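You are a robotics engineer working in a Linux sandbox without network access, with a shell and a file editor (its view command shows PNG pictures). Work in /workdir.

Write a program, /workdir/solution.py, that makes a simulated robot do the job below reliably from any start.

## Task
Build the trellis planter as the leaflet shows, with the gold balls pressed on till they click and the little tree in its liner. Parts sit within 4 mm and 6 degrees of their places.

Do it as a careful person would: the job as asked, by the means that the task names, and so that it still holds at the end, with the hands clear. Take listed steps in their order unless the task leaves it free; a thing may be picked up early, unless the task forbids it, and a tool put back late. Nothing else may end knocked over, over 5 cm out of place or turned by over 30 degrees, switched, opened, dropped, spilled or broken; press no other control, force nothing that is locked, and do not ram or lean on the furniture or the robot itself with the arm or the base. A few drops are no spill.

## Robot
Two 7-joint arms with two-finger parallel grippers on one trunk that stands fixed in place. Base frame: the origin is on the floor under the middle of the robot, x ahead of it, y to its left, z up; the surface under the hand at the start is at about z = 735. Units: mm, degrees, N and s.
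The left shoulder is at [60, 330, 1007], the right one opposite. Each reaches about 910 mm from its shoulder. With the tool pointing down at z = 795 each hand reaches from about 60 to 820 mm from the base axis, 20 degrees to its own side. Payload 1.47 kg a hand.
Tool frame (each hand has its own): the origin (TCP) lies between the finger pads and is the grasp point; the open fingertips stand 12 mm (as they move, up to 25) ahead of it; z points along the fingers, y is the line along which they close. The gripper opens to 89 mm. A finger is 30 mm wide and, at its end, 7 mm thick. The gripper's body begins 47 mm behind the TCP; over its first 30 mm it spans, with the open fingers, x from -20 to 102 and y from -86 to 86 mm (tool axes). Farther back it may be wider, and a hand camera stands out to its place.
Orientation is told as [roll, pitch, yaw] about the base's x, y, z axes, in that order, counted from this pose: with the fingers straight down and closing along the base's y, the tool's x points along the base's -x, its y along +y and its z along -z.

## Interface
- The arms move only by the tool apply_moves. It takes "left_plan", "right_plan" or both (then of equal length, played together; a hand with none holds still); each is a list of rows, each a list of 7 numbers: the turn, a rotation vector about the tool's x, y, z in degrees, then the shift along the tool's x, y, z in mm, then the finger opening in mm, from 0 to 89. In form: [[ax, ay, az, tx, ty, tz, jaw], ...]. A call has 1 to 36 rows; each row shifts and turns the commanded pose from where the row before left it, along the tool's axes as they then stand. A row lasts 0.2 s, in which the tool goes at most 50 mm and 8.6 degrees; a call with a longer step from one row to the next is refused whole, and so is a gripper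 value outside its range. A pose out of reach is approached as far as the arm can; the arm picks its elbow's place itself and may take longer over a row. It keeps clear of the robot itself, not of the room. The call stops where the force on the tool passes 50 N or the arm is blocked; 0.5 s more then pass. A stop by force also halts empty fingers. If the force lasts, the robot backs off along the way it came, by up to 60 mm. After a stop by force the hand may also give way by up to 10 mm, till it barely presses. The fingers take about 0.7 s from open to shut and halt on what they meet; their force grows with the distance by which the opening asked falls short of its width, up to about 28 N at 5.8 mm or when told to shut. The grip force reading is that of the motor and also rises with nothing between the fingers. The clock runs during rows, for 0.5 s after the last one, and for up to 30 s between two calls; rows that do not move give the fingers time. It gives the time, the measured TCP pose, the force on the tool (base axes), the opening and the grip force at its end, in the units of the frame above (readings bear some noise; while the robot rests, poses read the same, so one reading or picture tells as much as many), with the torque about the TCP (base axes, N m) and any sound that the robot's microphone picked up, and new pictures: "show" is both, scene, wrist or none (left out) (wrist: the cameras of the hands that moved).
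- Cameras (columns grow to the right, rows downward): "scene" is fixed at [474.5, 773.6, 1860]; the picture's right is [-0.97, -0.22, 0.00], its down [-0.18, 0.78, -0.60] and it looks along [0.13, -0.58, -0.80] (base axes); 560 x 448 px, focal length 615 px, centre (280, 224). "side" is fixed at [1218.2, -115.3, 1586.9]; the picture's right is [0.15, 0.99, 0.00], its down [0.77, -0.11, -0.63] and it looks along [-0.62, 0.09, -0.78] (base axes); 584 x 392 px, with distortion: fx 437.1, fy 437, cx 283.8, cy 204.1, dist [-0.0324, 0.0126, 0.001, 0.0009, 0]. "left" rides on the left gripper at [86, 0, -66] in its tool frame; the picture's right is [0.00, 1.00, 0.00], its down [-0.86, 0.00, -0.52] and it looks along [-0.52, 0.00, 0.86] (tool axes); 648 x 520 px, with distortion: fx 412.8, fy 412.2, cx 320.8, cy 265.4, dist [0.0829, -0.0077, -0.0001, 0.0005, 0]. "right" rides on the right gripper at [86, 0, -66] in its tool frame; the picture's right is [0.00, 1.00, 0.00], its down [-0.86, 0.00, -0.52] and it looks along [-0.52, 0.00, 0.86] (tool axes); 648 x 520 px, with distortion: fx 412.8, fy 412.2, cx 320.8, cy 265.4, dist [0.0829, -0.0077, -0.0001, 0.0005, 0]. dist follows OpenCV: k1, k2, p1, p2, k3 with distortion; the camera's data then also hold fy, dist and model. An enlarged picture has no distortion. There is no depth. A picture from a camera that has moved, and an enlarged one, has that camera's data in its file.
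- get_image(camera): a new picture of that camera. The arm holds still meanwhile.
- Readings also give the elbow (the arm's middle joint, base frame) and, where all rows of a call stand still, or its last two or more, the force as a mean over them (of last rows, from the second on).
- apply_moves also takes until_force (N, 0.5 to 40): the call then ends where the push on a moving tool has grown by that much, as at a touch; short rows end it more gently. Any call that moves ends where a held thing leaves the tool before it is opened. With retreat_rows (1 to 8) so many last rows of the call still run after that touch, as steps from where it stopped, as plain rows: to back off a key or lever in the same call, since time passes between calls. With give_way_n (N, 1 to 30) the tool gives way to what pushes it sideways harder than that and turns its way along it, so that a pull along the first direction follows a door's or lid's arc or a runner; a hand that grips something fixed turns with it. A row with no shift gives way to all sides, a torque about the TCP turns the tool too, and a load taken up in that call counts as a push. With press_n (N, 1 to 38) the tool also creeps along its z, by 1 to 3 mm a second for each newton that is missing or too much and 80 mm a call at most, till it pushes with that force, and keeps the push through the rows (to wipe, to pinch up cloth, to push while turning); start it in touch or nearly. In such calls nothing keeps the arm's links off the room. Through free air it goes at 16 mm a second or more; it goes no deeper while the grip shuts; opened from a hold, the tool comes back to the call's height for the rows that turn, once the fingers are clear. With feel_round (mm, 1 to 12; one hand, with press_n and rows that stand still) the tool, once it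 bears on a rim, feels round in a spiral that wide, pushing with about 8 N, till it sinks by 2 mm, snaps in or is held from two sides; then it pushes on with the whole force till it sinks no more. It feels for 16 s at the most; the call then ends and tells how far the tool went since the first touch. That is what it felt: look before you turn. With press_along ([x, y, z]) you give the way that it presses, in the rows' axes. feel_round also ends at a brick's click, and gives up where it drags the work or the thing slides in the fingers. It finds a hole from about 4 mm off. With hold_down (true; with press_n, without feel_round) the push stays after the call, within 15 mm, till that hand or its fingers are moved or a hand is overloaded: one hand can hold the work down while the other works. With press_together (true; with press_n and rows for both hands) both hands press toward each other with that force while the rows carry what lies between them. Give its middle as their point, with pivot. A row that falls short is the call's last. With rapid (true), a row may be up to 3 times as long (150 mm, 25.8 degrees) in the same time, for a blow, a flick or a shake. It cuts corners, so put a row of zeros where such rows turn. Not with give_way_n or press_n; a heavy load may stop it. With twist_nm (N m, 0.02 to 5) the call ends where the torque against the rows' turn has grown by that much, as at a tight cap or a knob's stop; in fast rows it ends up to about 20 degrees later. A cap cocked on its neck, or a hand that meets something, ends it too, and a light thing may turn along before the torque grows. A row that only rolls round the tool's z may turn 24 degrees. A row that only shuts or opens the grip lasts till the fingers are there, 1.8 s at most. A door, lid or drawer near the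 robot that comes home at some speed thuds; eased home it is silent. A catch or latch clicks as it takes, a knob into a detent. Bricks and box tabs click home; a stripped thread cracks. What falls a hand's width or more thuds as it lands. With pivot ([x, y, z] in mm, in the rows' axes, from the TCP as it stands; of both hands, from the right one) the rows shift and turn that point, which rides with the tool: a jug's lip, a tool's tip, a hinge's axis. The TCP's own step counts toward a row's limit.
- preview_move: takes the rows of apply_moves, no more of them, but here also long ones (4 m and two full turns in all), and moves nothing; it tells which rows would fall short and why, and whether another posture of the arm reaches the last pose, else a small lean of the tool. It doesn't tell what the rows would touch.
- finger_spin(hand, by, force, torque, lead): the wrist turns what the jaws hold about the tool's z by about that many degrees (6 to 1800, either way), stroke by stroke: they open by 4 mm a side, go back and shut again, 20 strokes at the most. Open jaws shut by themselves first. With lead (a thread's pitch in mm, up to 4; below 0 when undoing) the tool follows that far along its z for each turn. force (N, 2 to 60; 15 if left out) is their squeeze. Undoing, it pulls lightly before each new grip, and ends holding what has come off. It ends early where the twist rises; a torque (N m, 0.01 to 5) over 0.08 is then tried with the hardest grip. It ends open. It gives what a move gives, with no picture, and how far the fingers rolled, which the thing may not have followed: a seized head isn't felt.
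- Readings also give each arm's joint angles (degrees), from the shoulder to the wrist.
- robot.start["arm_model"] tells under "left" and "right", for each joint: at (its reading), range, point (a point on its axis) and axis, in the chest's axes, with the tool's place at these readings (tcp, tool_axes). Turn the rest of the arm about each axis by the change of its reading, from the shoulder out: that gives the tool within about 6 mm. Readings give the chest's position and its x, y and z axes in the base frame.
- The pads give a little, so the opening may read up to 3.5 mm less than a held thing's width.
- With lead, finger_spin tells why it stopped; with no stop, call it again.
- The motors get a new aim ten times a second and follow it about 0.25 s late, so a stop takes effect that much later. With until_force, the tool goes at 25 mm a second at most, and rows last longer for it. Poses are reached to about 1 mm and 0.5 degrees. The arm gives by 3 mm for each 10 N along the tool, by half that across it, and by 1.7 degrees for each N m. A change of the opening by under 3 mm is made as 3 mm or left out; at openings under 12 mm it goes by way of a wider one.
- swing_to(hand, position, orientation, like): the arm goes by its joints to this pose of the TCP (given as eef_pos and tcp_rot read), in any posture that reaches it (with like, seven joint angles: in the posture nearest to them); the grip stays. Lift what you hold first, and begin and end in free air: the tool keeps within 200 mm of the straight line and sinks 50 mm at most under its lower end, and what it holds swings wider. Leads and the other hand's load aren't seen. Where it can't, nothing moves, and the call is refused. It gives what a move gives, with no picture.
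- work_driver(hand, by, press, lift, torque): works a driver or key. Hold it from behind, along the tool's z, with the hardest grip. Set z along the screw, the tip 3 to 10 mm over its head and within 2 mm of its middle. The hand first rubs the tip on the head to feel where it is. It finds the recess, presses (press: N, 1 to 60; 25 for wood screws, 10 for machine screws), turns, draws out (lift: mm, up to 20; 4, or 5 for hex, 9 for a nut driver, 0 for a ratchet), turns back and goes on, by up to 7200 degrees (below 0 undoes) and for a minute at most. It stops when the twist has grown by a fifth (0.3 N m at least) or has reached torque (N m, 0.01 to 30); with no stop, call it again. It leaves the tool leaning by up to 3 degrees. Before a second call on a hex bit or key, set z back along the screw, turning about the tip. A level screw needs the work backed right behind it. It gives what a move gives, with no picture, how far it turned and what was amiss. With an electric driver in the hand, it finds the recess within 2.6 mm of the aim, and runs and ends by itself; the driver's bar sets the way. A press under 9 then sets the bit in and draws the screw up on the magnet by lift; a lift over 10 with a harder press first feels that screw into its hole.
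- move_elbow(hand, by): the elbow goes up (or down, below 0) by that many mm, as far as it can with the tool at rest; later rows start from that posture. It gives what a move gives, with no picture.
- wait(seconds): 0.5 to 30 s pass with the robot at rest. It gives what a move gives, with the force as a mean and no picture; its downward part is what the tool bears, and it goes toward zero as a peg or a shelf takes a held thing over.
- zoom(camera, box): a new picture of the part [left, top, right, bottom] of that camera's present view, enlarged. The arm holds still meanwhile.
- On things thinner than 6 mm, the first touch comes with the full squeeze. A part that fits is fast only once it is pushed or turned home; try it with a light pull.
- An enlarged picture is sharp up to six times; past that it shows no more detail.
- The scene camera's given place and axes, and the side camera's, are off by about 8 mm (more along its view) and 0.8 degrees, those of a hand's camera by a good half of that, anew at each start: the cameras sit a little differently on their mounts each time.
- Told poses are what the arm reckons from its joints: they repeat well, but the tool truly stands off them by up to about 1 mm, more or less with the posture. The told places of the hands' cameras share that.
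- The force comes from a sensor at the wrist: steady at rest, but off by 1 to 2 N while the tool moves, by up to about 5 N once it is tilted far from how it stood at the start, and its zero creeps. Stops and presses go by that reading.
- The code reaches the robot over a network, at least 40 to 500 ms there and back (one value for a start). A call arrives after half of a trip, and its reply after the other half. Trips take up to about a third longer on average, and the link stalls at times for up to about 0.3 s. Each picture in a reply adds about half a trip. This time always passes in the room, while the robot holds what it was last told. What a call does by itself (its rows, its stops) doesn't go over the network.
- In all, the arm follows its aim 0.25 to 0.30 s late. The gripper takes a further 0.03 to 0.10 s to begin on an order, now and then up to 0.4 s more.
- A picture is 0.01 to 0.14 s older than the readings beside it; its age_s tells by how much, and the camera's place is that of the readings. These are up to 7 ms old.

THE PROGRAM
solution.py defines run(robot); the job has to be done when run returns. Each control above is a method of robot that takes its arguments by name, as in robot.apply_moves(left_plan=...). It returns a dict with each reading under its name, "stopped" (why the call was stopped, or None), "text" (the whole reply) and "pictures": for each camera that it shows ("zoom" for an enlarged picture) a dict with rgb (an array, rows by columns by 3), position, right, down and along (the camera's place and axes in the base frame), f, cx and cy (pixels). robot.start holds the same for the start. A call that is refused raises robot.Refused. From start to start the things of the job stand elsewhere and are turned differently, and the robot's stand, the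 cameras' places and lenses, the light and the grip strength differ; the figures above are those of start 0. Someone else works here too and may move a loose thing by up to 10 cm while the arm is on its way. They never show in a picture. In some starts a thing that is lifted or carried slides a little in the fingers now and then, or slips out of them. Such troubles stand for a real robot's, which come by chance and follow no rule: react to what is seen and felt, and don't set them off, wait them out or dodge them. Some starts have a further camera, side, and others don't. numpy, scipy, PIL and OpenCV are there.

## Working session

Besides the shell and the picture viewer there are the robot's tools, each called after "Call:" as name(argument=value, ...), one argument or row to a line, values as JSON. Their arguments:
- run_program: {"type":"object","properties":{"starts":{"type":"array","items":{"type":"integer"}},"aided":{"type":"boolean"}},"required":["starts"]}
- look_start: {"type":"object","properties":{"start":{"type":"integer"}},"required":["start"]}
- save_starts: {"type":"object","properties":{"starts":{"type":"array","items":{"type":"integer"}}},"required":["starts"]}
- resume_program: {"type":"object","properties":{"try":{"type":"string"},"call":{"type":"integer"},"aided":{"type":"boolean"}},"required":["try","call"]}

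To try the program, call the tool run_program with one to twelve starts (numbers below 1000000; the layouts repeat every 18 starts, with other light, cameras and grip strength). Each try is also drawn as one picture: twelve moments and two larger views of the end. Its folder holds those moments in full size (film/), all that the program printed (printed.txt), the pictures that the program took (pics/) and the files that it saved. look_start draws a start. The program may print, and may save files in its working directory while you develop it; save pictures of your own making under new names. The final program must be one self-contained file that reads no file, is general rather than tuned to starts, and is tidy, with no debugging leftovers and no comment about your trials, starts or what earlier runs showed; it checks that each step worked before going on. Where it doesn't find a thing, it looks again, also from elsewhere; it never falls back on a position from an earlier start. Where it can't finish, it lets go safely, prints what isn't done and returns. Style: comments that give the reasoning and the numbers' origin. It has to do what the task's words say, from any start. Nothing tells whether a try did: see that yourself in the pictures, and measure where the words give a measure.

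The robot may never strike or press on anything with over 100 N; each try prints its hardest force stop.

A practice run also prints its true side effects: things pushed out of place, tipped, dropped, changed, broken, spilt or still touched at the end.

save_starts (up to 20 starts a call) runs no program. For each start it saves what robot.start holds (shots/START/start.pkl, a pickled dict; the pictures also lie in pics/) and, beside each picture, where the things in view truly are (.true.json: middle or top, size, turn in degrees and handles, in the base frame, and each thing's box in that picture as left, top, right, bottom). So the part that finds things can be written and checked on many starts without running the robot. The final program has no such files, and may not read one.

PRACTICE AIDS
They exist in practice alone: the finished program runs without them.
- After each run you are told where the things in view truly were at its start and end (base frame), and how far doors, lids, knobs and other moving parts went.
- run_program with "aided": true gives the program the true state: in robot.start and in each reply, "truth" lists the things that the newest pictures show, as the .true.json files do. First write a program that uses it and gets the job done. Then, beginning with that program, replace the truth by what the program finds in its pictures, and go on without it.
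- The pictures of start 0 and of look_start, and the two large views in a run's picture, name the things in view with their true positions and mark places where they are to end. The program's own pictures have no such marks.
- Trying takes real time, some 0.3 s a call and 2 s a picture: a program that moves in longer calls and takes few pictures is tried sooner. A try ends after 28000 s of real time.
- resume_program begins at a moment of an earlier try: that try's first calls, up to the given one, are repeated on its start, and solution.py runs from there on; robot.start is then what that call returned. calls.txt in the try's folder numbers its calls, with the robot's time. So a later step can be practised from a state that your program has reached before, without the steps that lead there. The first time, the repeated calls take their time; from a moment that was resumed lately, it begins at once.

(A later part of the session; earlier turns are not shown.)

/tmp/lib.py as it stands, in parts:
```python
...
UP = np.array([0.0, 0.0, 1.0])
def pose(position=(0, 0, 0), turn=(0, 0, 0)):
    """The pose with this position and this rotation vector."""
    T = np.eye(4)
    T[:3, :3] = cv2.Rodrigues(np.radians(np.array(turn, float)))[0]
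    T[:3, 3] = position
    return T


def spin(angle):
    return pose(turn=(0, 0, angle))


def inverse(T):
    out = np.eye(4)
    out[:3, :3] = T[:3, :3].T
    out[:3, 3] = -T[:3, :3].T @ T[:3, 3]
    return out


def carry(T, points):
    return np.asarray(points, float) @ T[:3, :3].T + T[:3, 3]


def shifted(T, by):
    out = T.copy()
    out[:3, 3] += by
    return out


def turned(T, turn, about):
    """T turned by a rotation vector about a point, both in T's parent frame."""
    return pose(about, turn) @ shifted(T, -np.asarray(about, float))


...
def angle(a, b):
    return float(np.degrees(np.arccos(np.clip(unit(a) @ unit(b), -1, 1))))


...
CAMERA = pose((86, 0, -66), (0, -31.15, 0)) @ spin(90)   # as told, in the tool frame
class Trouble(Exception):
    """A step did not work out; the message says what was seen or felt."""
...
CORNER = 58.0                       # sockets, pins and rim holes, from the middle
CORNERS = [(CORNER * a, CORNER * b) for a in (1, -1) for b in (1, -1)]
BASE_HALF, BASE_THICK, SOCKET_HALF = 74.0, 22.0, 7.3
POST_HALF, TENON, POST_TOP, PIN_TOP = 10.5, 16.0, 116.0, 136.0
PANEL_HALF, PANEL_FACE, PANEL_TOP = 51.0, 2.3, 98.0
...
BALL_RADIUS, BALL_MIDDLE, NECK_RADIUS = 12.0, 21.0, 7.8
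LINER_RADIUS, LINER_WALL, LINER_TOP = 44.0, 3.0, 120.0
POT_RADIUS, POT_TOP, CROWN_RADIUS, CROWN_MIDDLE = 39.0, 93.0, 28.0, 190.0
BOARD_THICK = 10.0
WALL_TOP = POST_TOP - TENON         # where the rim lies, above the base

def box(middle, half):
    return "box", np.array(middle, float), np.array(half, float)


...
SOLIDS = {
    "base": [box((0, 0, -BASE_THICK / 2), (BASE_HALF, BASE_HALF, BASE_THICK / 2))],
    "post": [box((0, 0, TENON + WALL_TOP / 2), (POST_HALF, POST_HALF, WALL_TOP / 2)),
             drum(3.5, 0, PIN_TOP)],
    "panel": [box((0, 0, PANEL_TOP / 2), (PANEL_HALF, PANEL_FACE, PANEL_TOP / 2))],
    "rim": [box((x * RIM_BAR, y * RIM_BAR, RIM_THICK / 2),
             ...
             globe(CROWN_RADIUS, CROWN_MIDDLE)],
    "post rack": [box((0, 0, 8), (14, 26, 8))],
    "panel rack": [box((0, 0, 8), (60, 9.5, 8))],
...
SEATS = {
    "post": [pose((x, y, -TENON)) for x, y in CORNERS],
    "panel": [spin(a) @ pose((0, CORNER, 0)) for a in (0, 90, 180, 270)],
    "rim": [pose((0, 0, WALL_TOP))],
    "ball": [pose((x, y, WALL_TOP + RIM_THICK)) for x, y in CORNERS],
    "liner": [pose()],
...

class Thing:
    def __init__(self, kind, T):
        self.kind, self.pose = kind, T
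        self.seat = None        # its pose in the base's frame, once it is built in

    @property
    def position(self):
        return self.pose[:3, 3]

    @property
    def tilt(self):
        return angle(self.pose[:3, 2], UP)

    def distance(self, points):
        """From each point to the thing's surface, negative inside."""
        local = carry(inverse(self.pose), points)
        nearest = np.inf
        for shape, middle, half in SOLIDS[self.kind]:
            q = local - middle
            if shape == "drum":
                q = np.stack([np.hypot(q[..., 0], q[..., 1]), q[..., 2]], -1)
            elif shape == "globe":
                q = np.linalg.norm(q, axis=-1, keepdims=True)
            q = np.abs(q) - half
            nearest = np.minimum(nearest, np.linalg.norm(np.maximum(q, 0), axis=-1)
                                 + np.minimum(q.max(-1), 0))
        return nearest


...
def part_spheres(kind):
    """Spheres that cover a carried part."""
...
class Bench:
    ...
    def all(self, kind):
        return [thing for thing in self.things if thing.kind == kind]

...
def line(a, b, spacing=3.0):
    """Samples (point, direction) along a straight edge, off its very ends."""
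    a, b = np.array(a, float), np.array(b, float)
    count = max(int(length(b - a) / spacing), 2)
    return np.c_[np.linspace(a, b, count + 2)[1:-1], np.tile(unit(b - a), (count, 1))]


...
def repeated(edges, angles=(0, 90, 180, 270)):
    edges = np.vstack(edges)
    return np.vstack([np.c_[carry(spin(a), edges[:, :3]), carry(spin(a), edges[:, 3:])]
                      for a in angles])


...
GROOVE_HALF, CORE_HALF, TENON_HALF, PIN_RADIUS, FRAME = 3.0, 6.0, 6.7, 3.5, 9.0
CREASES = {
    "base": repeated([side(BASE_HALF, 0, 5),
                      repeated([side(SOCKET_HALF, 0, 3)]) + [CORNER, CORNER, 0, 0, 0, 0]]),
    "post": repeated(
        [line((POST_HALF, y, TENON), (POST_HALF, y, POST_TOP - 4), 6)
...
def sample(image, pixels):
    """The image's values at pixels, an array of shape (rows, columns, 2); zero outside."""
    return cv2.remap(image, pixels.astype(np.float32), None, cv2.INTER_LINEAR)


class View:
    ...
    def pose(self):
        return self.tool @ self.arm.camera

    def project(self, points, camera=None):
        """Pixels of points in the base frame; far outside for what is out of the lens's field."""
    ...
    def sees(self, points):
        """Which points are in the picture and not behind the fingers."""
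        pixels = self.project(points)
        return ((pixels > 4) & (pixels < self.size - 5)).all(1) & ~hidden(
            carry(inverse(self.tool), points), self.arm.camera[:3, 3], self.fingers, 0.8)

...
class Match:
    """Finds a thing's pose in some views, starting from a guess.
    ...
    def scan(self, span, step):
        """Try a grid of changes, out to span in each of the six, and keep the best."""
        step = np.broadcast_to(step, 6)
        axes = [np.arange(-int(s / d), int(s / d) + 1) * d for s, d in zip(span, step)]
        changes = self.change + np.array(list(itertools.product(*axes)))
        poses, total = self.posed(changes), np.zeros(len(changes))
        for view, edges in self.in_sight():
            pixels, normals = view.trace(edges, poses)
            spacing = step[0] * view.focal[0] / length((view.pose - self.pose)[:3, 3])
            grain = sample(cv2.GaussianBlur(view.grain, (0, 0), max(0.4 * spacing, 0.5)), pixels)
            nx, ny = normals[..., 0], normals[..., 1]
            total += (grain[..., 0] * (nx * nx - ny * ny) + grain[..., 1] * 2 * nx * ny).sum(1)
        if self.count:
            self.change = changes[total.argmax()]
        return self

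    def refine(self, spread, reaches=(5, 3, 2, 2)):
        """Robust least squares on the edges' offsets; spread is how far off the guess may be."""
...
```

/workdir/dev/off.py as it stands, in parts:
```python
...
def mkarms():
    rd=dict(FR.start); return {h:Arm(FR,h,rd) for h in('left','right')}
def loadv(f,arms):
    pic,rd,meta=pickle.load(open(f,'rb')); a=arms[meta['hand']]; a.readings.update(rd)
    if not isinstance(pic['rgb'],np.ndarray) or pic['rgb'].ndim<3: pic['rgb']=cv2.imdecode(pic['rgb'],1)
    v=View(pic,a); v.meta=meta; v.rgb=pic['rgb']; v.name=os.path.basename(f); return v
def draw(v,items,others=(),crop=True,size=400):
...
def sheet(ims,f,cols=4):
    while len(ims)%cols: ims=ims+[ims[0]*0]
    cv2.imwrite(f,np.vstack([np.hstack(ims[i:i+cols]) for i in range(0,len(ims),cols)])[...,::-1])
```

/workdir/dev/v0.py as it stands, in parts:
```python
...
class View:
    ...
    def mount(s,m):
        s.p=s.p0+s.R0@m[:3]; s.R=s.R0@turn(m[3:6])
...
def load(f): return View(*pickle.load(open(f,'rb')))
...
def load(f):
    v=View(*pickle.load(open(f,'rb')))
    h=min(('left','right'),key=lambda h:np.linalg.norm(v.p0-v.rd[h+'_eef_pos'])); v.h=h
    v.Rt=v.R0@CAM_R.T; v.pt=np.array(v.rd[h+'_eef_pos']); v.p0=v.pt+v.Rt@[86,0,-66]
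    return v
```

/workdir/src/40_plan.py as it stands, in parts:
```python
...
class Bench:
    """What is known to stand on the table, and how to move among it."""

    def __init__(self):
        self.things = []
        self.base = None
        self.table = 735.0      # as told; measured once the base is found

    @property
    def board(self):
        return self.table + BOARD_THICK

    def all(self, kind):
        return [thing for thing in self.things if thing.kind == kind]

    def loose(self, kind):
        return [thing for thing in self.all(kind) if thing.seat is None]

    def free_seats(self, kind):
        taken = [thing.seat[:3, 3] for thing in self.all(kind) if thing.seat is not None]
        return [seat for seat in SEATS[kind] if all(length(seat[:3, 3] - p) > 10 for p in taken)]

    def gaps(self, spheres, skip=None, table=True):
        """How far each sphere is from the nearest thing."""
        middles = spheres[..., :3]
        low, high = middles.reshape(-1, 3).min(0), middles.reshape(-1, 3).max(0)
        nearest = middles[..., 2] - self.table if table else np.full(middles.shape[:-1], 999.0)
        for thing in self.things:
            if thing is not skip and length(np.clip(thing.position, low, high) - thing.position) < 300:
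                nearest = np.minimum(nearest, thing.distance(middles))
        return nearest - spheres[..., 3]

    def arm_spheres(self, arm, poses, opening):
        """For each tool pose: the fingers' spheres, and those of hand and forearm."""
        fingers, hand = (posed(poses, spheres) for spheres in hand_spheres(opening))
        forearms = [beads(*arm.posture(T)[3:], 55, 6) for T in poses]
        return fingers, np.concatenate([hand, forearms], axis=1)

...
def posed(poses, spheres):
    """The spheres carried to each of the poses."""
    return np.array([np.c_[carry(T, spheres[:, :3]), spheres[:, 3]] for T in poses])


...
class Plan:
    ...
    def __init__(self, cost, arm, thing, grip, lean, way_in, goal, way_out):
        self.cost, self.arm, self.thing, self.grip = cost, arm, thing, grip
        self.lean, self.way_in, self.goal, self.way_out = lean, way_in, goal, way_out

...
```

View /workdir/dev/a.png

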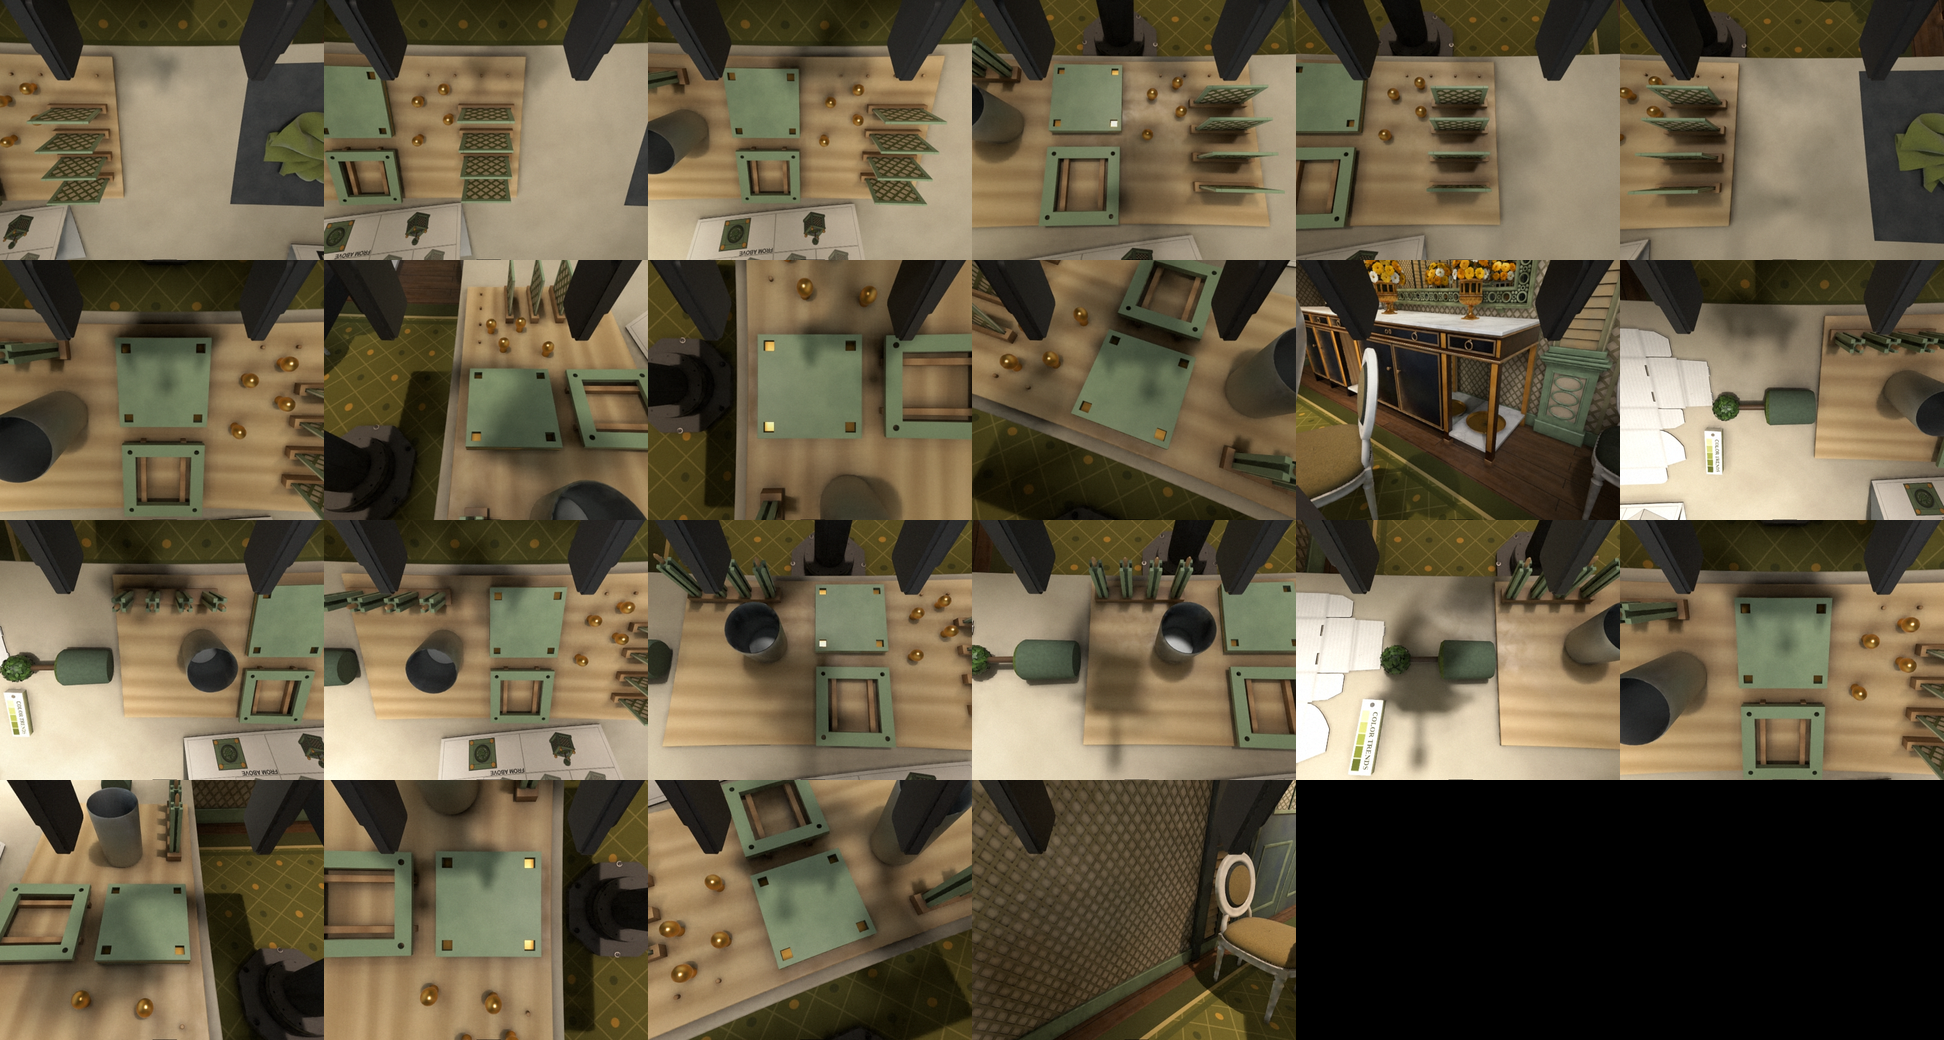

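```bash
cd /workdir && python3 - <<'E'
p='src/30_parts.py'; s=open(p).read()
s=s.replace('''BOARD_THICK = 10.0
''','''BOARD_HALF, BOARD_THICK = (175.0, 360.0), 10.0      # the board that the kit is laid out on
''').replace('''    "post rack": [''','''    "board": [box((0, 0, -BOARD_THICK / 2), (*BOARD_HALF, BOARD_THICK / 2))],
    "post rack": [''')
open(p,'w').write(s)
p='src/50_vision.py'; s=open(p).read()
s=s.replace('''CREASES = {
''','''CREASES = {
    "board": repeated([line((*BOARD_HALF, 0), (s * BOARD_HALF[0], -s * BOARD_HALF[1], 0), 12)
                       for s in (-1, 1)], (0, 180)),
''').replace('''            self.change = changes[total.argmax()]''','''            # Where the pictures leave a direction open, stay with the guess.
            far = (((changes - self.change) / np.maximum(span, 1)) ** 2).sum(1)
            self.change = changes[(total / self.count - 0.02 * far).argmax()]''')
open(p,'w').write(s)
E
cat > src/60_find.py <<'E'
# --------------------------------------------------------------------------
# Finding things on the table
# --------------------------------------------------------------------------

CELL = 2.5
FIELD = np.stack(np.meshgrid(np.arange(420, 1000, CELL), np.arange(-740, 740, CELL),
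                             indexing="ij"), -1)       # all of the table that the arms can reach
COLOUR = {"ball": "gold", "liner": "zinc"}              # everything else is green


def lying(tilt, middle, height):
    return pose((0, 0, height), (tilt, 0, 0)) @ pose((0, 0, -middle))


# How each kind can rest: its pose over the support, the height of a telling cross-section,
# and the turn about the vertical after which it looks the same.
RESTS = {
    "base": [(pose((0, 0, BASE_THICK)), BASE_THICK - 1, 90)],
    "tree": [(pose(), POT_TOP - 10, 1), (lying(89, 80, POT_RADIUS), POT_RADIUS, 360)],
    "liner": [(pose(), LINER_TOP - 2, 1), (lying(89, 60, LINER_RADIUS - 1), LINER_RADIUS, 360)],
    "rim": [(pose((0, 0, 10)), 17, 90)],
    "post": [(pose(), POST_TOP - 12, 90), (lying(90, 66, POST_HALF), POST_HALF, 360)],
    "panel": [(pose(), PANEL_TOP - 4, 180)],
    "ball": [(pose(), BALL_MIDDLE, 1), (lying(79, BALL_MIDDLE, BALL_RADIUS), BALL_RADIUS, 360)],
}


def at_height(plane, z):
    return np.dstack([plane, np.full(plane.shape[:2], z)])


def colour_slice(views, colour, z):
    """For each cell of the table at height z: how much of the colour the views show there.

    Only what really is at that height shows in all of them at the same cell.
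    """
    total = count = 0
    for view in views:
        image = view.colours[colour]
        seen = sample(np.dstack([image, np.ones_like(image)]), view.project(at_height(FIELD, z)))
        total, count = total + seen[..., 0], count + seen[..., 1]
    return total / np.maximum(count, 2)


def candidates(views, kind, support, count):
    """Rough poses where the colour has the shape of the part's cross-section."""
    patch = np.stack(np.meshgrid(*[np.arange(-60, 61) * CELL] * 2, indexing="ij"), -1)
    for rest, height, period in RESTS[kind]:
        colours = colour_slice(views, COLOUR.get(kind, "green"), support + height)
        yaws, scores = np.arange(0, period, 10), []
        for yaw in yaws:
            inside = Thing(kind, spin(yaw) @ rest).distance(at_height(patch, height)) < 0.3
            around = ndimage.binary_dilation(inside, iterations=5) & ~inside
            scores.append(cv2.filter2D(colours, -1, inside / inside.sum() - around / around.sum()))
        best = np.max(scores, 0)
        peaks = zip(*np.nonzero((best == ndimage.maximum_filter(best, 15)) & (best > 0.15)))
        for i, j in sorted(peaks, key=lambda cell: -best[cell])[:count]:
            yaw = yaws[np.argmax([score[i, j] for score in scores])]
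            yield pose((*FIELD[i, j], support), (0, 0, yaw)) @ rest, best[i, j]


def middle_of(kind, T):
    return carry(T, SOLIDS[kind][0][1] * UP)


def locate(views, kind, guess, others):
    """The fit of a thing that is known to within about 10 mm and 10 degrees."""
    views = [view for view in views if view.sees(middle_of(kind, guess)[None])[0]]
    match = Match(views, kind, guess, others, pose(middle_of(kind, guess)))
    match.scan((6, 6, 12, 0, 0, 6), (3, 3, 4, 1, 1, 6)).refine((8, 8, 8, 1, 1, 8), (6, 4, 3, 2, 2))
    return match


def find(views, kind, count, known, support):
    """Up to count things of a kind that rest at about that height, other than the known ones."""
    matches = []
    for guess, score in candidates(views, kind, support, count + 5):
        if all(thing.distance(middle_of(kind, guess)) > 0 for thing in known):
            matches.append(locate(views, kind, guess, known))
            matches[-1].score = score
    found = []
    for match in sorted(matches, key=lambda m: -m.quality):
        middle = middle_of(kind, match.pose)
        ok = (match.quality > 0.6 and len(found) < count
              and all(thing.distance(middle) > 2 for thing in known + found))
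        DEBUG(kind, ok, match)
        if ok:
            found.append(Thing(kind, match.pose))
    return found


def DEBUG(*a): pass


def calibrate(arm, views, guess):
    """Find how the camera really sits on the hand, from views of the base. Returns the base's pose.

    The told mount is several mm off, and the sockets leave half a millimetre.
    """
    marks = np.array([(k * x, k * y, 0) for x, y in CORNERS for k in (0.8, BASE_HALF / CORNER)])
    seen = []
    for view in views:
        if view.sees(carry(guess, marks)).mean() > 0.7:
            match = Match([view], "base", guess).scan((21, 21, 12, 0, 0, 0), (3, 3, 6, 1, 1, 1))
            if match.refine((20, 20, 20, 2, 2, 5), (10, 6, 3, 2, 2)).quality > 0.7:
                seen.append((view, view.project(carry(match.pose, marks))))
    if len(seen) < 2:
        raise Trouble(f"the {arm.name} hand did not see enough of the base")

    def unpack(x):
        return CAMERA @ pose(x[:3], x[3:6]), guess @ pose(x[6:9], (0, 0, x[9]))

    def misfit(x):
        camera, base = unpack(x)
        errors = [(view.project(carry(base, marks), view.tool @ camera) - pixels).ravel()
                  for view, pixels in seen]
        # The last terms hold what the views leave open near the told mount.
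        return np.concatenate(errors + [x[:3] / 8, x[3:6]])

    result = optimize.least_squares(misfit, np.zeros(10))
    DEBUG("cal", len(seen), result)
    arm.camera, base = unpack(result.x)
    return base


E
cat > dev/t5.py <<'E'
from off import *
import lib
verbose=len(sys.argv)==2
def D(kind,ok,m):
    if kind=='cal': print(' cal n',ok,'rms %.2f'%m.fun.std(),m.x[:3],m.x[3:6]*10); return
    if verbose: print(' ',kind,ok,'q %.2f n %d s %.2f'%(m.quality,m.count,m.score),m.pose[:3,3],'tilt %.0f'%angle(m.pose[:3,2],UP))
    else: Q.setdefault(kind,[]).append((ok,m.quality))
lib.DEBUG=D
H={'post':68,'panel':49,'rim':4.5,'liner':60,'tree':108,'ball':16.5,'base':-11}
for run in sys.argv[1:]:
    Q={}; print(run)
    arms=mkarms(); V=[loadv(f,arms) for f in sorted(glob.glob(run+'/*sur.pkl'))]; C=[loadv(f,arms) for f in sorted(glob.glob(run+'/*cal.pkl'))]
    truth=np.array([t['centre'] for v in V for t in v.meta['truth'] if 'centre' in t])
    t=time.time(); base=find([v for v in V if v.arm.name=='left'],'base',1,[],745)[0]
    for W in (V,V+C):
        b=[calibrate(a,[v for v in W if v.arm is a],base.pose) for a in arms.values()]; print(b[0][:3,3],b[1][:3,3])
        base.pose=shifted(b[0],(b[1]-b[0])[:3,3]/2)
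        for a,x in zip(arms.values(),b): a.bias=a.bias+(base.pose-x)[:3,3]
    print('bias',a.bias,'t',time.time()-t)
    known=[base]
    for kind in list(RESTS)[1:]: known+=find(V,kind,len(SEATS[kind]),known,base.position[2]-24)
    print('t',time.time()-t)
    for kind in RESTS:
        e=[min((carry(th.pose,(0,0,H[kind]))-truth),key=length) for th in known if th.kind==kind]
        print(kind,len(e),max(e,key=length) if e else '', 'minq %.2f rej %.2f'%(min([q for o,q in Q[kind] if o]+[9]),max([q for o,q in Q[kind] if not o]+[0])) if kind in Q else '')
    m=Match(V,'board',pose(base.position+[80,0,-22]),known).scan((12,12,0,0,0,0),2).refine((5,5,1,.1,.1,1)); print('board',m.quality,m.change)
    if verbose: sheet([draw(v,[(t.kind,t.pose,(255,0,255)) for t in known]+[('board',m.pose,(0,255,255))],known,False,960) for v in (V[3],V[10])],'/workdir/dev/a.png',2)
E
cd dev && python3 t5.py ../runs/006_start13
```

```text
../runs/006_start13
  base True q 0.80 n 524 s 0.80 [617.3 -10.7 768.2] tilt 0
  base False q 0.15 n 221 s 0.51 [723.7 749.9 765.3] tilt 0
  base False q 0.12 n 230 s 0.51 [721.2 745.6 767.5] tilt 0
  base False q 0.12 n 230 s 0.51 [720.9 745.8 767.5] tilt 0
  base False q 0.12 n 228 s 0.51 [720.6 742.2 774. ] tilt 1
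  base False q 0.12 n 228 s 0.51 [720.9 741.3 774.6] tilt 1
 cal n 2 rms 0.26 [ 0.  -1.   0.6] [0.2 0.1 4.7]
 cal n 2 rms 0.18 [-0.  -1.5 -5. ] [ 5.4 -1.4  1. ]
[617.5 -10.4 767.7] [616.4  -7.9 765.5]
 cal n 6 rms 0.47 [ 2.  -2.4  1.2] [-5.6 -2.7  4.3]
 cal n 6 rms 0.23 [ 2.5 -1.2 -4.8] [ 3.8 -0.1  3.8]
[613.7  -9.1 765.1] [615.9 -12.4 766.5]
bias [-0.6  0.4  0.4] t 1.0184452533721924
  tree True q 0.85 n 783 s 0.47 [ 651.9 -350.3  746.6] tilt 0
  tree False q 0.39 n 44 s 0.29 [ 518.  -731.7  735.2] tilt 1
  tree False q 0.33 n 740 s 0.27 [ 557.8 -206.4  734.9] tilt 1
  tree False q 0.31 n 163 s 0.35 [741.1 689.7 775.5] tilt 89
  tree False q 0.30 n 393 s 0.28 [462.3 371.4 732. ] tilt 1
  tree False q 0.27 n 488 s 0.41 [1048.8  -99.3  791.1] tilt 89
  tree False q 0.26 n 880 s 0.38 [ 617.1 -390.9  781. ] tilt 88
  tree False q 0.26 n 402 s 0.43 [953.8 -97.3 735.2] tilt 0
  tree False q 0.25 n 792 s 0.38 [ 638.8 -315.9  781.3] tilt 86
  tree False q 0.23 n 121 s 0.34 [675.9 786.5 780.9] tilt 90
  tree False q 0.14 n 235 s 0.35 [703.4 683.5 752.6] tilt 1
  tree False q 0.14 n 253 s 0.35 [659.6 765.9 775.6] tilt 89
  liner True q 0.73 n 718 s 0.85 [ 796.2 -267.6  743.4] tilt 1
  liner False q 0.37 n 210 s 0.27 [480.   67.7 746.4] tilt 1
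  liner False q 0.24 n 67 s 0.26 [493.  609.9 736.5] tilt 0
  liner False q 0.23 n 240 s 0.33 [570.  653.9 789.1] tilt 89
  liner False q 0.20 n 212 s 0.25 [440.8 112.6 768. ] tilt 88
  liner False q 0.16 n 254 s 0.27 [778.6 705.5 801.8] tilt 90
  liner False q 0.16 n 251 s 0.33 [804.4 730.9 772.2] tilt 90
  liner False q 0.11 n 249 s 0.28 [839.9 727.7 775.4] tilt 89
  liner False q 0.10 n 270 s 0.25 [696.7 619.1 750.2] tilt 1
  liner False q 0.09 n 229 s 0.24 [601.3 625.4 731.2] tilt 0
  liner False q 0.00 n 0 s 0.25 [547.5 637.5 741.8] tilt 0
  liner False q 0.00 n 0 s 0.31 [431.1 668.  783.8] tilt 89
  rim True q 0.82 n 3003 s 0.79 [793.8 -10.1 758.3] tilt 0
  rim False q 0.45 n 2481 s 0.31 [738.7 -10.1 758.3] tilt 2
  rim False q 0.44 n 3017 s 0.25 [793.8  21.  758.2] tilt 0
  rim False q 0.38 n 2997 s 0.26 [822.6 -10.  758.7] tilt 1
  post True q 0.84 n 1146 s 0.45 [ 559.8 -338.2  744.3] tilt 0
  post True q 0.83 n 1316 s 0.40 [ 559.9 -182.6  745.2] tilt 0
  post True q 0.67 n 450 s 0.51 [859.9 -55.7 752.5] tilt 91
  post False q 0.59 n 676 s 0.50 [840.7 -71.3 757.5] tilt 91
  post False q 0.53 n 332 s 0.51 [855.4  45.6 750.7] tilt 89
  post False q 0.42 n 1075 s 0.52 [733.5  33.6 757.7] tilt 90
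  post False q 0.36 n 1157 s 0.53 [733.7 -54.6 759. ] tilt 91
  post False q 0.32 n 773 s 0.51 [752.2  50.1 759.6] tilt 93
  post False q 0.29 n 583 s 0.43 [ 942.7 -111.5  743. ] tilt 2
  post False q 0.29 n 1095 s 0.52 [838.5  48.2 762.4] tilt 93
  post False q 0.29 n 1023 s 0.47 [748.9 -68.2 765.4] tilt 94
  post False q 0.26 n 668 s 0.39 [455.    6.  736.6] tilt 1
  post False q 0.23 n 362 s 0.41 [748.2 800.  743.9] tilt 90
  post False q 0.22 n 650 s 0.38 [456.3 205.5 740.3] tilt 1
  post False q 0.21 n 561 s 0.36 [446.8 -31.6 733.7] tilt 2
  post False q 0.17 n 368 s 0.37 [461.4 561.3 732.8] tilt 1
  post False q 0.14 n 556 s 0.38 [448.7 146.6 744.8] tilt 1
  post False q 0.00 n 0 s 0.39 [487.5 665.  741.8] tilt 0
  panel True q 0.80 n 1149 s 0.74 [798.5 271.1 743.7] tilt 1
  panel True q 0.80 n 1148 s 0.69 [741.6 271.2 744.4] tilt 1
  panel True q 0.77 n 1146 s 0.62 [682.  270.  744.4] tilt 1
  panel True q 0.74 n 1147 s 0.63 [622.6 269.9 744.6] tilt 2
  panel False q 0.22 n 496 s 0.47 [443.3  -8.  749.7] tilt 1
  panel False q 0.18 n 302 s 0.58 [447.5 540.3 746.1] tilt 0
  panel False q 0.17 n 563 s 0.46 [442.3 184.6 745.3] tilt 1
  panel False q 0.15 n 378 s 0.47 [441.1 438.4 738. ] tilt 1
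  panel False q 0.15 n 633 s 0.50 [449.5 353.1 746.9] tilt 1
  ball True q 0.86 n 243 s 0.43 [523.5 340.  745.4] tilt 0
  ball True q 0.85 n 482 s 0.57 [663.  167.8 744.1] tilt 1
  ball True q 0.84 n 497 s 0.56 [597.8 181.4 744.7] tilt 1
  ball True q 0.66 n 427 s 0.36 [603.5 350.3 742.4] tilt 78
  ball False q 0.63 n 304 s 0.31 [526.6 360.6 762.4] tilt 79
  ball False q 0.63 n 568 s 0.42 [598.6 202.  762. ] tilt 80
  ball False q 0.61 n 368 s 0.24 [604.4 371.2 726.2] tilt 1
  ball False q 0.57 n 583 s 0.38 [666.9 187.8 761.6] tilt 80
  ball False q 0.57 n 140 s 0.26 [ 499.1 -593.3  744.1] tilt 79
  ball False q 0.54 n 69 s 0.36 [ 493.6 -745.9  749. ] tilt 79
  ball False q 0.40 n 75 s 0.24 [ 423.5 -614.3  736.4] tilt 0
  ball False q 0.38 n 50 s 0.31 [ 488.9 -737.7  741.3] tilt 0
  ball False q 0.37 n 99 s 0.27 [ 507.  -605.7  755.6] tilt 0
  ball False q 0.34 n 118 s 0.26 [ 422.  -449.3  747.3] tilt 0
  ball False q 0.34 n 62 s 0.29 [ 417. -634.  745.] tilt 79
  ball False q 0.33 n 129 s 0.21 [ 425.7 -428.3  766.5] tilt 79
  ball False q 0.00 n 0 s 0.30 [ 445.  -720.   741.8] tilt 0
  ball False q 0.00 n 0 s 0.27 [ 460.4 -732.8  749.8] tilt 79
t 10.500149726867676
base 1 [-0.2 -0.8 -1.2] 
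tree 1 [-1.  -0.2  1.6] 
liner 1 [-1.1  0.4 -1.6] 
rim 1 [-0.2 -0.1 -0.2] 
post 3 [ 65.3  22.3 -11.2] 
panel 4 [ 0.2  0.7 -1.3] 
ball 4 [-0.1 -1.5 -0.3] 
board 0.8713375796178344 [-0.3 -0.3 -1.   0.1  0.1 -0. ]
```

```bash
cd /workdir/dev && cat > t6.py <<'E'
from off import *
marks=np.array([(k*x,k*y,0) for x,y in CORNERS for k in (0.8,1.27)])
for run in sys.argv[1:]:
    arms=mkarms(); fs=sorted(glob.glob(run+'/*sur.pkl')+glob.glob(run+'/*cal.pkl')); V=[loadv(f,arms) for f in fs]
    y0=[t for v in V for t in v.meta['truth'] if t['name']=='planter rim'][0]['centre'][1]
    for h,a in arms.items():
        obs=[]
        for f,v in zip(fs,V):
            if v.arm is not a: continue
            pic=pickle.load(open(f,'rb'))[0]; C=np.eye(4); C[:3,0]=pic['right']; C[:3,1]=pic['down']; C[:3,2]=pic['along']; C[:3,3]=pic['position']; v.C=C@inverse(CAMERA)
            for k,G in(('base',pose((615,y0,767))),('rim',pose((794,y0,759)))):
                if v.sees(carry(G,marks)).mean()>.8:
                    m=Match([v],k,G).scan((15,15,12,0,0,0),(3,3,6,1,1,1)).refine((20,20,20,2,2,5),(8,4,3,2,2))
                    if m.quality>.7: obs.append((v,carry(G,marks),v.project(carry(m.pose,marks))))
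        out=[]
        for mode in('tcp','cam','tcp+rot','cam+rot'):
            def mis(x):
                e=[]
                for v,P,px in obs:
                    T=v.tool if 'tcp' in mode else v.C
                    if 'rot' in mode: T=turned(T,x[9:12],T[:3,3])
                    e.append((v.project(P,shifted(T,x[6:9])@CAMERA@pose(x[:3],x[3:6]))-px).ravel())
                return np.concatenate(e+[x[:3]/20,x[3:6]/2,x[9:]])
            r=optimize.least_squares(mis,np.zeros(12)); out.append('%s %.2f %s %s'%(mode,r.fun.std(),r.x[:3],r.x[6:9]))
        print(run[-2:],h[0],len(obs),' | '.join(out),r.x[9:]*10)
E
python3 t6.py ../runs/006_*
```

```text
t1 l 14 tcp 0.25 [-1.7 -3.4 -1.6] [-0.1 -0.1  0.1] | cam 0.20 [-1.8 -2.6 -1. ] [ 1.4 -1.4  0.2] | tcp+rot 0.22 [-1.6 -3.5 -1.5] [-0.1  0.2  0.2] | cam+rot 0.19 [-1.6 -2.6 -0.9] [ 1.6 -1.1  0.4] [-0.7  0.5 -0.2]
t1 r 8 tcp 0.19 [-4.4  0.2 -1.5] [0.9 0.1 0.1] | cam 0.24 [-4.9  0.7 -0.5] [ 0.  -1.3 -0.1] | tcp+rot 0.17 [-4.2  0.9 -1.5] [1.4 0.3 0.4] | cam+rot 0.22 [-4.4  1.8 -0.6] [ 0.7 -0.8  0.3] [-1.5  2.   0.5]
13 l 10 tcp 0.54 [ 1.1 -1.6  0.8] [0.7 0.5 0.8] | cam 0.51 [ 1.1 -0.9  1.5] [1.4 1.  1.3] | tcp+rot 0.36 [-0.5 -1.   0.5] [ 0.8 -1.4  0.8] | cam+rot 0.39 [-0.5 -0.5  1.3] [ 1.3 -0.7  1.3] [ 4.5  0.  -1.2]
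13 r 10 tcp 0.29 [ 1.3 -1.8 -4.7] [-0.3  1.3  1.4] | cam 0.23 [ 1.4 -1.6 -5. ] [ 0.4 -0.3  0.4] | tcp+rot 0.27 [ 1.6 -1.2 -4.7] [0.  1.5 1.5] | cam+rot 0.21 [ 0.8 -1.4 -5. ] [ 0.7 -0.9  0.5] [1.4 0.7 0.3]
17 l 13 tcp 0.44 [-0.1  1.8  3.4] [ 1.1  0.4 -0.8] | cam 0.46 [-0.   2.   4.2] [-0.5 -0.1 -0.3] | tcp+rot 0.38 [-1.   2.2  3.1] [ 1.  -0.8 -1. ] | cam+rot 0.40 [-0.9  3.1  3.8] [ 0.  -1.5 -0.4] [3.3 1.3 0.1]
17 r 8 tcp 0.16 [ 2.2 -6.9 -5.9] [-0.2  0.3  0.5] | cam 0.15 [ 2.  -6.3 -5.6] [-0.3  1.3 -0.2] | tcp+rot 0.14 [ 2.5 -6.3 -5.9] [0.1 0.6 0.7] | cam+rot 0.14 [ 2.1 -5.9 -5.6] [ 0.   1.4 -0.1] [-0.4  0.8  0.4]
t3 l 10 tcp 0.28 [-1.4 -2.  -4.4] [0.9 0.1 0.3] | cam 0.31 [-0.9 -1.4 -3.8] [1.8 1.7 0.4] | tcp+rot 0.23 [-1.5 -1.6 -4.5] [ 1.2 -0.2  0.4] | cam+rot 0.28 [-1.3  0.  -3.8] [2.7 1.2 0.7] [ 1.3  2.6 -1.1]
t3 r 9 tcp 0.21 [ 0.1 -5.9 -0.7] [-0.1  0.1  0.9] | cam 0.16 [ 0.2 -4.9 -0.7] [ 0.7 -0.   0.1] | tcp+rot 0.20 [ 0.4 -4.9 -0.8] [0.5 0.4 1.1] | cam+rot 0.14 [-0.2 -4.8 -0.7] [ 0.9 -0.6  0.1] [1.2 0.5 0.2]
t4 l 10 tcp 0.24 [-2.8 -1.7  1.3] [0.3 0.3 0.3] | cam 0.18 [-2.6 -1.8  1.8] [-1.1 -0.3  0.6] | tcp+rot 0.21 [-3.  -0.5  1.3] [1.1 0.1 0.6] | cam+rot 0.14 [-2.6 -0.7  1.8] [-0.3 -0.3  0.9] [-0.2  2.1  0. ]
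t4 r 10 tcp 0.26 [-1.2  0.2 -5.7] [-0.5  0.6 -0.1] | cam 0.23 [-1.2  0.4 -4.9] [-1.   1.5 -0.4] | tcp+rot 0.23 [-1.4  0.6 -5.7] [-0.2  0.5  0. ] | cam+rot 0.19 [-1.1  1.  -4.9] [-0.7  1.7 -0.3] [-0.8  1.1  1.1]
t8 l 6 tcp 0.33 [-2.9  0.9  8.6] [ 0.6 -1.6  1.4] | cam 0.23 [-3.1  1.4  8.9] [-0.4 -0.4  1.6] | tcp+rot 0.26 [-3.7  2.5  8.5] [ 1.3 -2.9  1.8] | cam+rot 0.22 [-3.4  2.2  8.8] [ 0.1 -0.8  1.8] [ 1.   1.3 -0.2]
t8 r 14 tcp 0.46 [-7.8 -2.4  2.2] [ 0.9  1.4 -0.9] | cam 0.35 [-7.6 -2.1  2.9] [ 2.   1.8 -1.1] | tcp+rot 0.44 [-7.3 -2.2  2. ] [ 0.9  2.2 -0.9] | cam+rot 0.33 [-7.3 -1.7  2.7] [ 2.2  2.3 -1. ] [-1.2  0.3 -0.6]
```

```bash
cd /workdir && python3 - <<'E'
p='src/60_find.py'; s=open(p).read()
a=s.index('def colour_slice'); b=s.index('def DEBUG')
s=s[:a]+'''def colour_slice(views, colour, z):
    """For each cell of the table at height z: how much of the colour the views show there.

    Only what really is at that height shows in all of them at the same cell.
    """
    total = count = 0
    for view in views:
        image = view.colours[colour]
        seen = sample(np.dstack([image, np.ones_like(image)]), view.project(at_height(FIELD, z)))
        total, count = total + seen[..., 0], count + seen[..., 1]
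    return (total / np.maximum(count, 2)) ** 2


def candidates(bench, views, kind, support, rest, height, period):
    """Rough poses where the colour has the shape of the part's cross-section, the best first."""
    patch = np.stack(np.meshgrid(*[np.arange(-60, 61) * CELL] * 2, indexing="ij"), -1)
    colours = colour_slice(views, COLOUR.get(kind, "green"), support + height)
    yaws, scores = np.arange(0, period, 10), []
    for yaw in yaws:
        inside = Thing(kind, spin(yaw) @ rest).distance(at_height(patch, height)) < 0.3
        around = ndimage.binary_dilation(inside, iterations=5) & ~inside
        scores.append(cv2.filter2D(colours, -1, inside / inside.sum() - around / around.sum()))
    best = np.max(scores, 0) * (FIELD[..., 0] > bench.front)
    peaks = zip(*np.nonzero((best == ndimage.maximum_filter(best, 15)) & (best > 0.1)))
    for i, j in sorted(peaks, key=lambda cell: -best[cell]):
        yaw = yaws[np.argmax([score[i, j] for score in scores])]
        T = pose((*FIELD[i, j], support), (0, 0, yaw)) @ rest
        if not bench.occupied(kind, T):
            yield T, best[i, j]


def locate(bench, views, kind, guess):
    """The fit of a thing that is known to within about 10 mm and 10 degrees."""
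    middle = middle_of(kind, guess)
    match = Match([view for view in views if view.sees(middle[None])[0]], kind, guess,
                  list(bench.things), pose(middle))
    match.scan((6, 6, 12, 0, 0, 6), (3, 3, 4, 1, 1, 6))
    if kind == "ball":      # only its small neck tells which way it lies
        match.scan((1.5, 1.5, 0, 0, 0, 60), (1.5, 1.5, 1, 1, 1, 10))
    return match.refine((8, 8, 8, 1, 1, 8), (6, 4, 3, 2, 2))


def find(bench, views, kind, count, support):
    """Add up to count things of a kind, resting at about that height, to the bench."""
    rated = []
    for way in RESTS[kind]:
        for guess, score in itertools.islice(candidates(bench, views, kind, support, *way), count + 4):
            match = locate(bench, views, kind, guess)
            middle = middle_of(kind, match.pose)
            # A lying ball looks much like a standing one, but its middle is 9 mm lower.
            afloat = middle[2] - middle_of(kind, way[0])[2] - bench.support(middle)
            rated.append((match.quality - 0.2 * (kind == "ball" and abs(afloat) > 4.5), match.pose, score, match.count))
    found = []
    for quality, T, score, n in sorted(rated, key=lambda pair: -pair[0]):
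        ok = quality > 0.55 and len(found) < count and not bench.occupied(kind, T)
        DEBUG(kind, ok, quality, T, score, n)
        if ok:
            found.append(bench.add(kind, T))
    return found


'''+s[b:]
open(p,'w').write(s)

p='src/30_parts.py'; s=open(p).read()
s=s.replace('''class Thing:''','''def middle_of(kind, T):
    """The middle of a part's main body."""
    return carry(T, SOLIDS[kind][0][1] * UP)


class Thing:''')
open(p,'w').write(s)

p='src/40_plan.py'; s=open(p).read()
a=s.index('    def __init__(self):'); b=s.index('    def all(')
s=s[:a]+'''    def __init__(self):
        self.things = []
        self.base = None
        self.table = 735.0      # as told; measured once the board is found
        self.front = 0.0        # the x at which the table begins, likewise

    def add(self, kind, T):
        self.things.append(Thing(kind, T))
        return self.things[-1]

    def others(self, *skip):
        return [thing for thing in self.things if thing not in skip]

    def support(self, point):
        """The height of the flat surface under a point."""
        flats = self.all("board") + self.all("base")
        return max([self.table] + [flat.position[2] for flat in flats
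                                   if flat.distance([*point[:2], flat.position[2] - 1]) < 0])

    def occupied(self, kind, T):
        """Whether a part at this pose would reach well into a known thing."""
        spheres = posed([T], part_spheres(kind))[0]
        return any((thing.distance(spheres[:, :3]) - spheres[:, 3]).min() < -5.5
                   for thing in self.things if thing.kind == "base" or thing.kind in SEATS)

'''+s[b:]
a=s.index('    def gaps('); b=s.index('    def arm_spheres')
s=s[:a]+'''    def gaps(self, spheres, skip=None):
        """How far each sphere is from the nearest thing; exact up to 20 mm."""
        middles = spheres[..., :3]
        low, high = middles.reshape(-1, 3).min(0), middles.reshape(-1, 3).max(0)
        nearest = middles[..., 2] - self.table
        for thing in self.others(skip):
            if thing.distance(np.clip(thing.position, low, high)) < 250 or thing.kind == "board":
                nearest = np.minimum(nearest, thing.distance(middles))
        return nearest - spheres[..., 3]

'''+s[b:]
open(p,'w').write(s)
E
cat > dev/t5.py <<'E'
from off import *
import lib
verbose=len(sys.argv)==2
def D(kind,ok,q,T=None,s=0,n=0):
    if kind=='cal': print(' cal n',ok,'rms %.2f'%q.fun.std(),q.x[:3],q.x[3:6]*10,end=''); return
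    if verbose and q>.4: print(' ',kind,ok,'q %.2f n %d s %.2f'%(q,n,s),T[:3,3],'tilt %.0f'%angle(T[:3,2],UP))
    Q.setdefault(kind,[]).append((ok,q,s))
lib.DEBUG=D
H={'post':68,'panel':49,'rim':4.5,'liner':60,'tree':108,'ball':16.5,'base':-11}
for run in sys.argv[1:]:
    Q={}; print(run)
    arms=mkarms(); V=[loadv(f,arms) for f in sorted(glob.glob(run+'/*sur.pkl'))]; C=[loadv(f,arms) for f in sorted(glob.glob(run+'/*cal.pkl'))]
    truth=np.array([t['centre'] for v in V for t in v.meta['truth'] if 'centre' in t]); bench=Bench()
    t=time.time(); base=(find(bench,V[:6],'base',1,745) or find(bench,V[6:],'base',1,745))[0]
    b=[calibrate(a,[v for v in V+C if v.arm is a],base.pose) for a in arms.values()]
    base.pose=shifted(b[0],(b[1]-b[0])[:3,3]/2)
    for a,x in zip(arms.values(),b): a.bias=a.bias+(base.pose-x)[:3,3]
    m=Match(V,'board',pose(base.position+[80,0,-22]),[base]).scan((12,12,0,0,0,0),2).refine((5,5,1,.1,.1,1)); print('\n board %.2f'%m.quality,m.change,'bias',a.bias)
    bench.add('board',m.pose); bench.front=m.pose[0,3]-215
    for kind in list(RESTS)[1:]: find(bench,V,kind,len(SEATS[kind]),base.position[2]-25)
    for kind in RESTS:
        e=[min((carry(th.pose,(0,0,H[kind]))-truth),key=length) for th in bench.all(kind)]
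        print(' ',kind,len(e),'%.1f'%max(map(length,e+[0])), 'q%.2f s%.2f rej%.2f'%(min([q for o,q,s in Q[kind] if o]+[9]),min([s for o,q,s in Q[kind] if o]+[9]),max([q for o,q,s in Q[kind] if not o]+[0])),end=';')
    print('t %.0f'%(time.time()-t))
    if verbose: sheet([draw(v,[(t.kind,t.pose,(255,0,255)) for t in bench.things],bench.things,False,960) for v in (V[3],V[10])],'/workdir/dev/a.png',2)
E
cd dev && python3 t5.py ../runs/006_start*
```

```text
../runs/006_start1
 cal n 8 rms 0.36 [-1.1 -4.  -1.7] [ 1.8 -5.7 -7. ] cal n 6 rms 0.32 [-4.   0.7 -1.1] [1.  1.6 3.1]
 board 0.76 [-0.4  1.4 -0.9 -0.1  0.1 -0. ] bias [0.4 0.1 0.2]
  base 1 0.5 q0.74 s0.88 rej0.43;  tree 1 2.6 q0.89 s0.59 rej0.41;  liner 1 1.2 q0.75 s0.87 rej0.52;  rim 1 0.6 q0.91 s0.83 rej0.52;  post 4 57.3 q0.71 s0.25 rej0.64;  panel 4 195.5 q0.60 s0.27 rej0.45;  ball 4 1.1 q0.90 s0.72 rej0.57;t 12
../runs/006_start13
 cal n 6 rms 0.47 [ 2.  -2.4  1.2] [-5.6 -2.7  4.3] cal n 6 rms 0.23 [ 2.4 -1.3 -4.8] [ 3.8 -0.1  3.9]
 board 0.71 [-0.2 -0.4 -1.   0.2  0.1 -0. ] bias [-0.6  0.4  0.4]
  base 1 1.4 q0.80 s0.81 rej0.45;  tree 1 1.9 q0.85 s0.62 rej0.37;  liner 1 2.0 q0.73 s0.87 rej0.29;  rim 1 0.3 q0.82 s0.85 rej0.49;  post 4 34.9 q0.57 s0.20 rej0.57;  panel 3 1.5 q0.74 s0.73 rej0.46;  ball 4 1.6 q0.69 s0.21 rej0.51;t 12
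../runs/006_start17
 cal n 8 rms 0.48 [-0.1  1.1  3.9] [ 4.9 -2.1 -0.9] cal n 6 rms 0.40 [ 2.3 -7.3 -5.8] [-1.6 -3.   1. ]
 board 0.75 [-0.2  1.  -1.5  0.   0.3 -0.1] bias [-0.6 -0.1  0.4]
  base 1 0.7 q0.83 s0.80 rej0.45;  tree 1 3.0 q0.80 s0.78 rej0.42;  liner 1 1.7 q0.76 s0.87 rej0.50;  rim 1 1.2 q0.90 s0.81 rej0.49;  post 4 43.7 q0.57 s0.35 rej0.51;  panel 3 1.5 q0.75 s0.76 rej0.50;  ball 4 2.0 q0.64 s0.18 rej0.36;t 12
../runs/006_start3
 cal n 6 rms 0.25 [-1.  -2.  -4.6] [ 0.4 -0.6 -2.6] cal n 6 rms 0.23 [ 0.2 -5.4 -0.7] [-1.  -0.5 -2.6]
 board 0.82 [-0.2  0.9 -1.  -0.1  0.  -0.1] bias [-0.5  0.   0.3]
  base 1 0.9 q0.88 s0.91 rej0.61;  tree 1 1.8 q0.74 s0.79 rej0.47;  liner 1 1.8 q0.67 s0.84 rej0.38;  rim 1 0.5 q0.94 s0.85 rej0.51;  post 4 0.7 q0.86 s0.26 rej0.60;  panel 4 1.6 q0.79 s0.71 rej0.41;  ball 4 1.5 q0.89 s0.51 rej0.48;t 13
../runs/006_start4
 cal n 6 rms 0.35 [-3.1 -1.3  1.4] [ 3.1 -1.8 -4.1] cal n 6 rms 0.36 [-1.8 -0.  -6. ] [-0.  -1.3  6.2]
 board 0.74 [-0.2 -1.1 -1.7  0.   0.  -0. ] bias [-0.4  0.1 -0.3]
  base 1 0.5 q0.79 s0.90 rej0.49;  tree 1 1.6 q0.85 s0.65 rej0.48;  liner 1 1.2 q0.81 s0.82 rej0.47;  rim 1 1.1 q0.95 s0.84 rej0.51;  post 4 81.8 q0.55 s0.34 rej0.54;  panel 4 0.9 q0.83 s0.72 rej0.49;  ball 4 1.7 q0.91 s0.26 rej0.66;t 11
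../runs/006_start8
 cal n 6 rms 0.80 [-3.4  1.9  9.6] [ 4.  -1.4  4.3] cal n 8 rms 0.76 [-8.7 -4.2  1.8] [-0.4  3.8  3.7]
 board 0.67 [-1.5 -2.  -1.5  0.1  0.  -0.1] bias [ 0.2  1.5 -1.4]
  base 1 0.8 q0.84 s0.87 rej0.62;  tree 1 2.2 q0.81 s0.63 rej0.34;  liner 1 1.6 q0.73 s0.91 rej0.15;  rim 1 1.1 q0.94 s0.86 rej0.54;  post 3 2.3 q0.77 s0.46 rej0.45;  panel 4 1.8 q0.77 s0.74 rej0.53;  ball 4 3.0 q0.72 s0.25 rej0.52;t 11
```

```bash
cd /workdir/dev && python3 t5.py ../runs/006_start1 | grep -E 'post|panel' | head -14;  python3 t5.py ../runs/006_start4 | grep -E 'post' | head
```

```text
  post True q 0.91 n 877 s 0.46 [ 559.9 -237.8  745.7] tilt 0
  post True q 0.88 n 832 s 0.41 [ 559.7 -133.6  745.6] tilt 0
  post True q 0.88 n 1135 s 0.47 [ 559.7 -185.7  745.7] tilt 0
  post True q 0.71 n 651 s 0.25 [805.6 314.4 738.8] tilt 90
  post False q 0.64 n 1200 s 0.20 [733.6 319.6 759.4] tilt 90
  post False q 0.49 n 988 s 0.36 [928.4 116.2 752.6] tilt 91
  post False q 0.49 n 791 s 0.21 [488.7 325.4 742.8] tilt 89
  post False q 0.48 n 795 s 0.41 [488.6 369.  741.5] tilt 1
  post False q 0.45 n 887 s 0.19 [ 489.4 -261.3  747.9] tilt 89
  post False q 0.45 n 386 s 0.45 [488.4 549.  743.2] tilt 2
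  post False q 0.45 n 784 s 0.39 [ 790.3 -532.6  750.6] tilt 90
  panel True q 0.85 n 1080 s 0.84 [738.7 370.3 744.1] tilt 1
  panel True q 0.80 n 1069 s 0.80 [681.1 370.1 744.8] tilt 1
  panel True q 0.79 n 1061 s 0.78 [625.4 369.8 745. ] tilt 1
  post True q 0.91 n 847 s 0.34 [ 560.1 -234.8  744.5] tilt 0
  post True q 0.86 n 1197 s 0.48 [ 559.9 -182.6  745.4] tilt 0
  post True q 0.84 n 945 s 0.53 [ 559.6 -338.2  744.7] tilt 0
  post True q 0.55 n 770 s 0.38 [ 488.6 -377.3  747.9] tilt 0
  post False q 0.54 n 1369 s 0.22 [806.4 338.9 762.1] tilt 90
  post False q 0.50 n 796 s 0.32 [929.3   2.7 744.1] tilt 90
  post False q 0.41 n 403 s 0.21 [ 419.2 -610.8  748.2] tilt 90
  post False q 0.40 n 584 s 0.41 [ 796.6 -627.2  753.7] tilt 93
  base 1 0.5 q0.79 s0.90 rej0.49;  tree 1 1.6 q0.85 s0.65 rej0.48;  liner 1 1.2 q0.81 s0.82 rej0.47;  rim 1 1.1 q0.95 s0.84 rej0.51;  post 4 81.8 q0.55 s0.34 rej0.54;  panel 4 0.9 q0.83 s0.72 rej0.49;  ball 4 1.7 q0.91 s0.26 rej0.66;t 11
```

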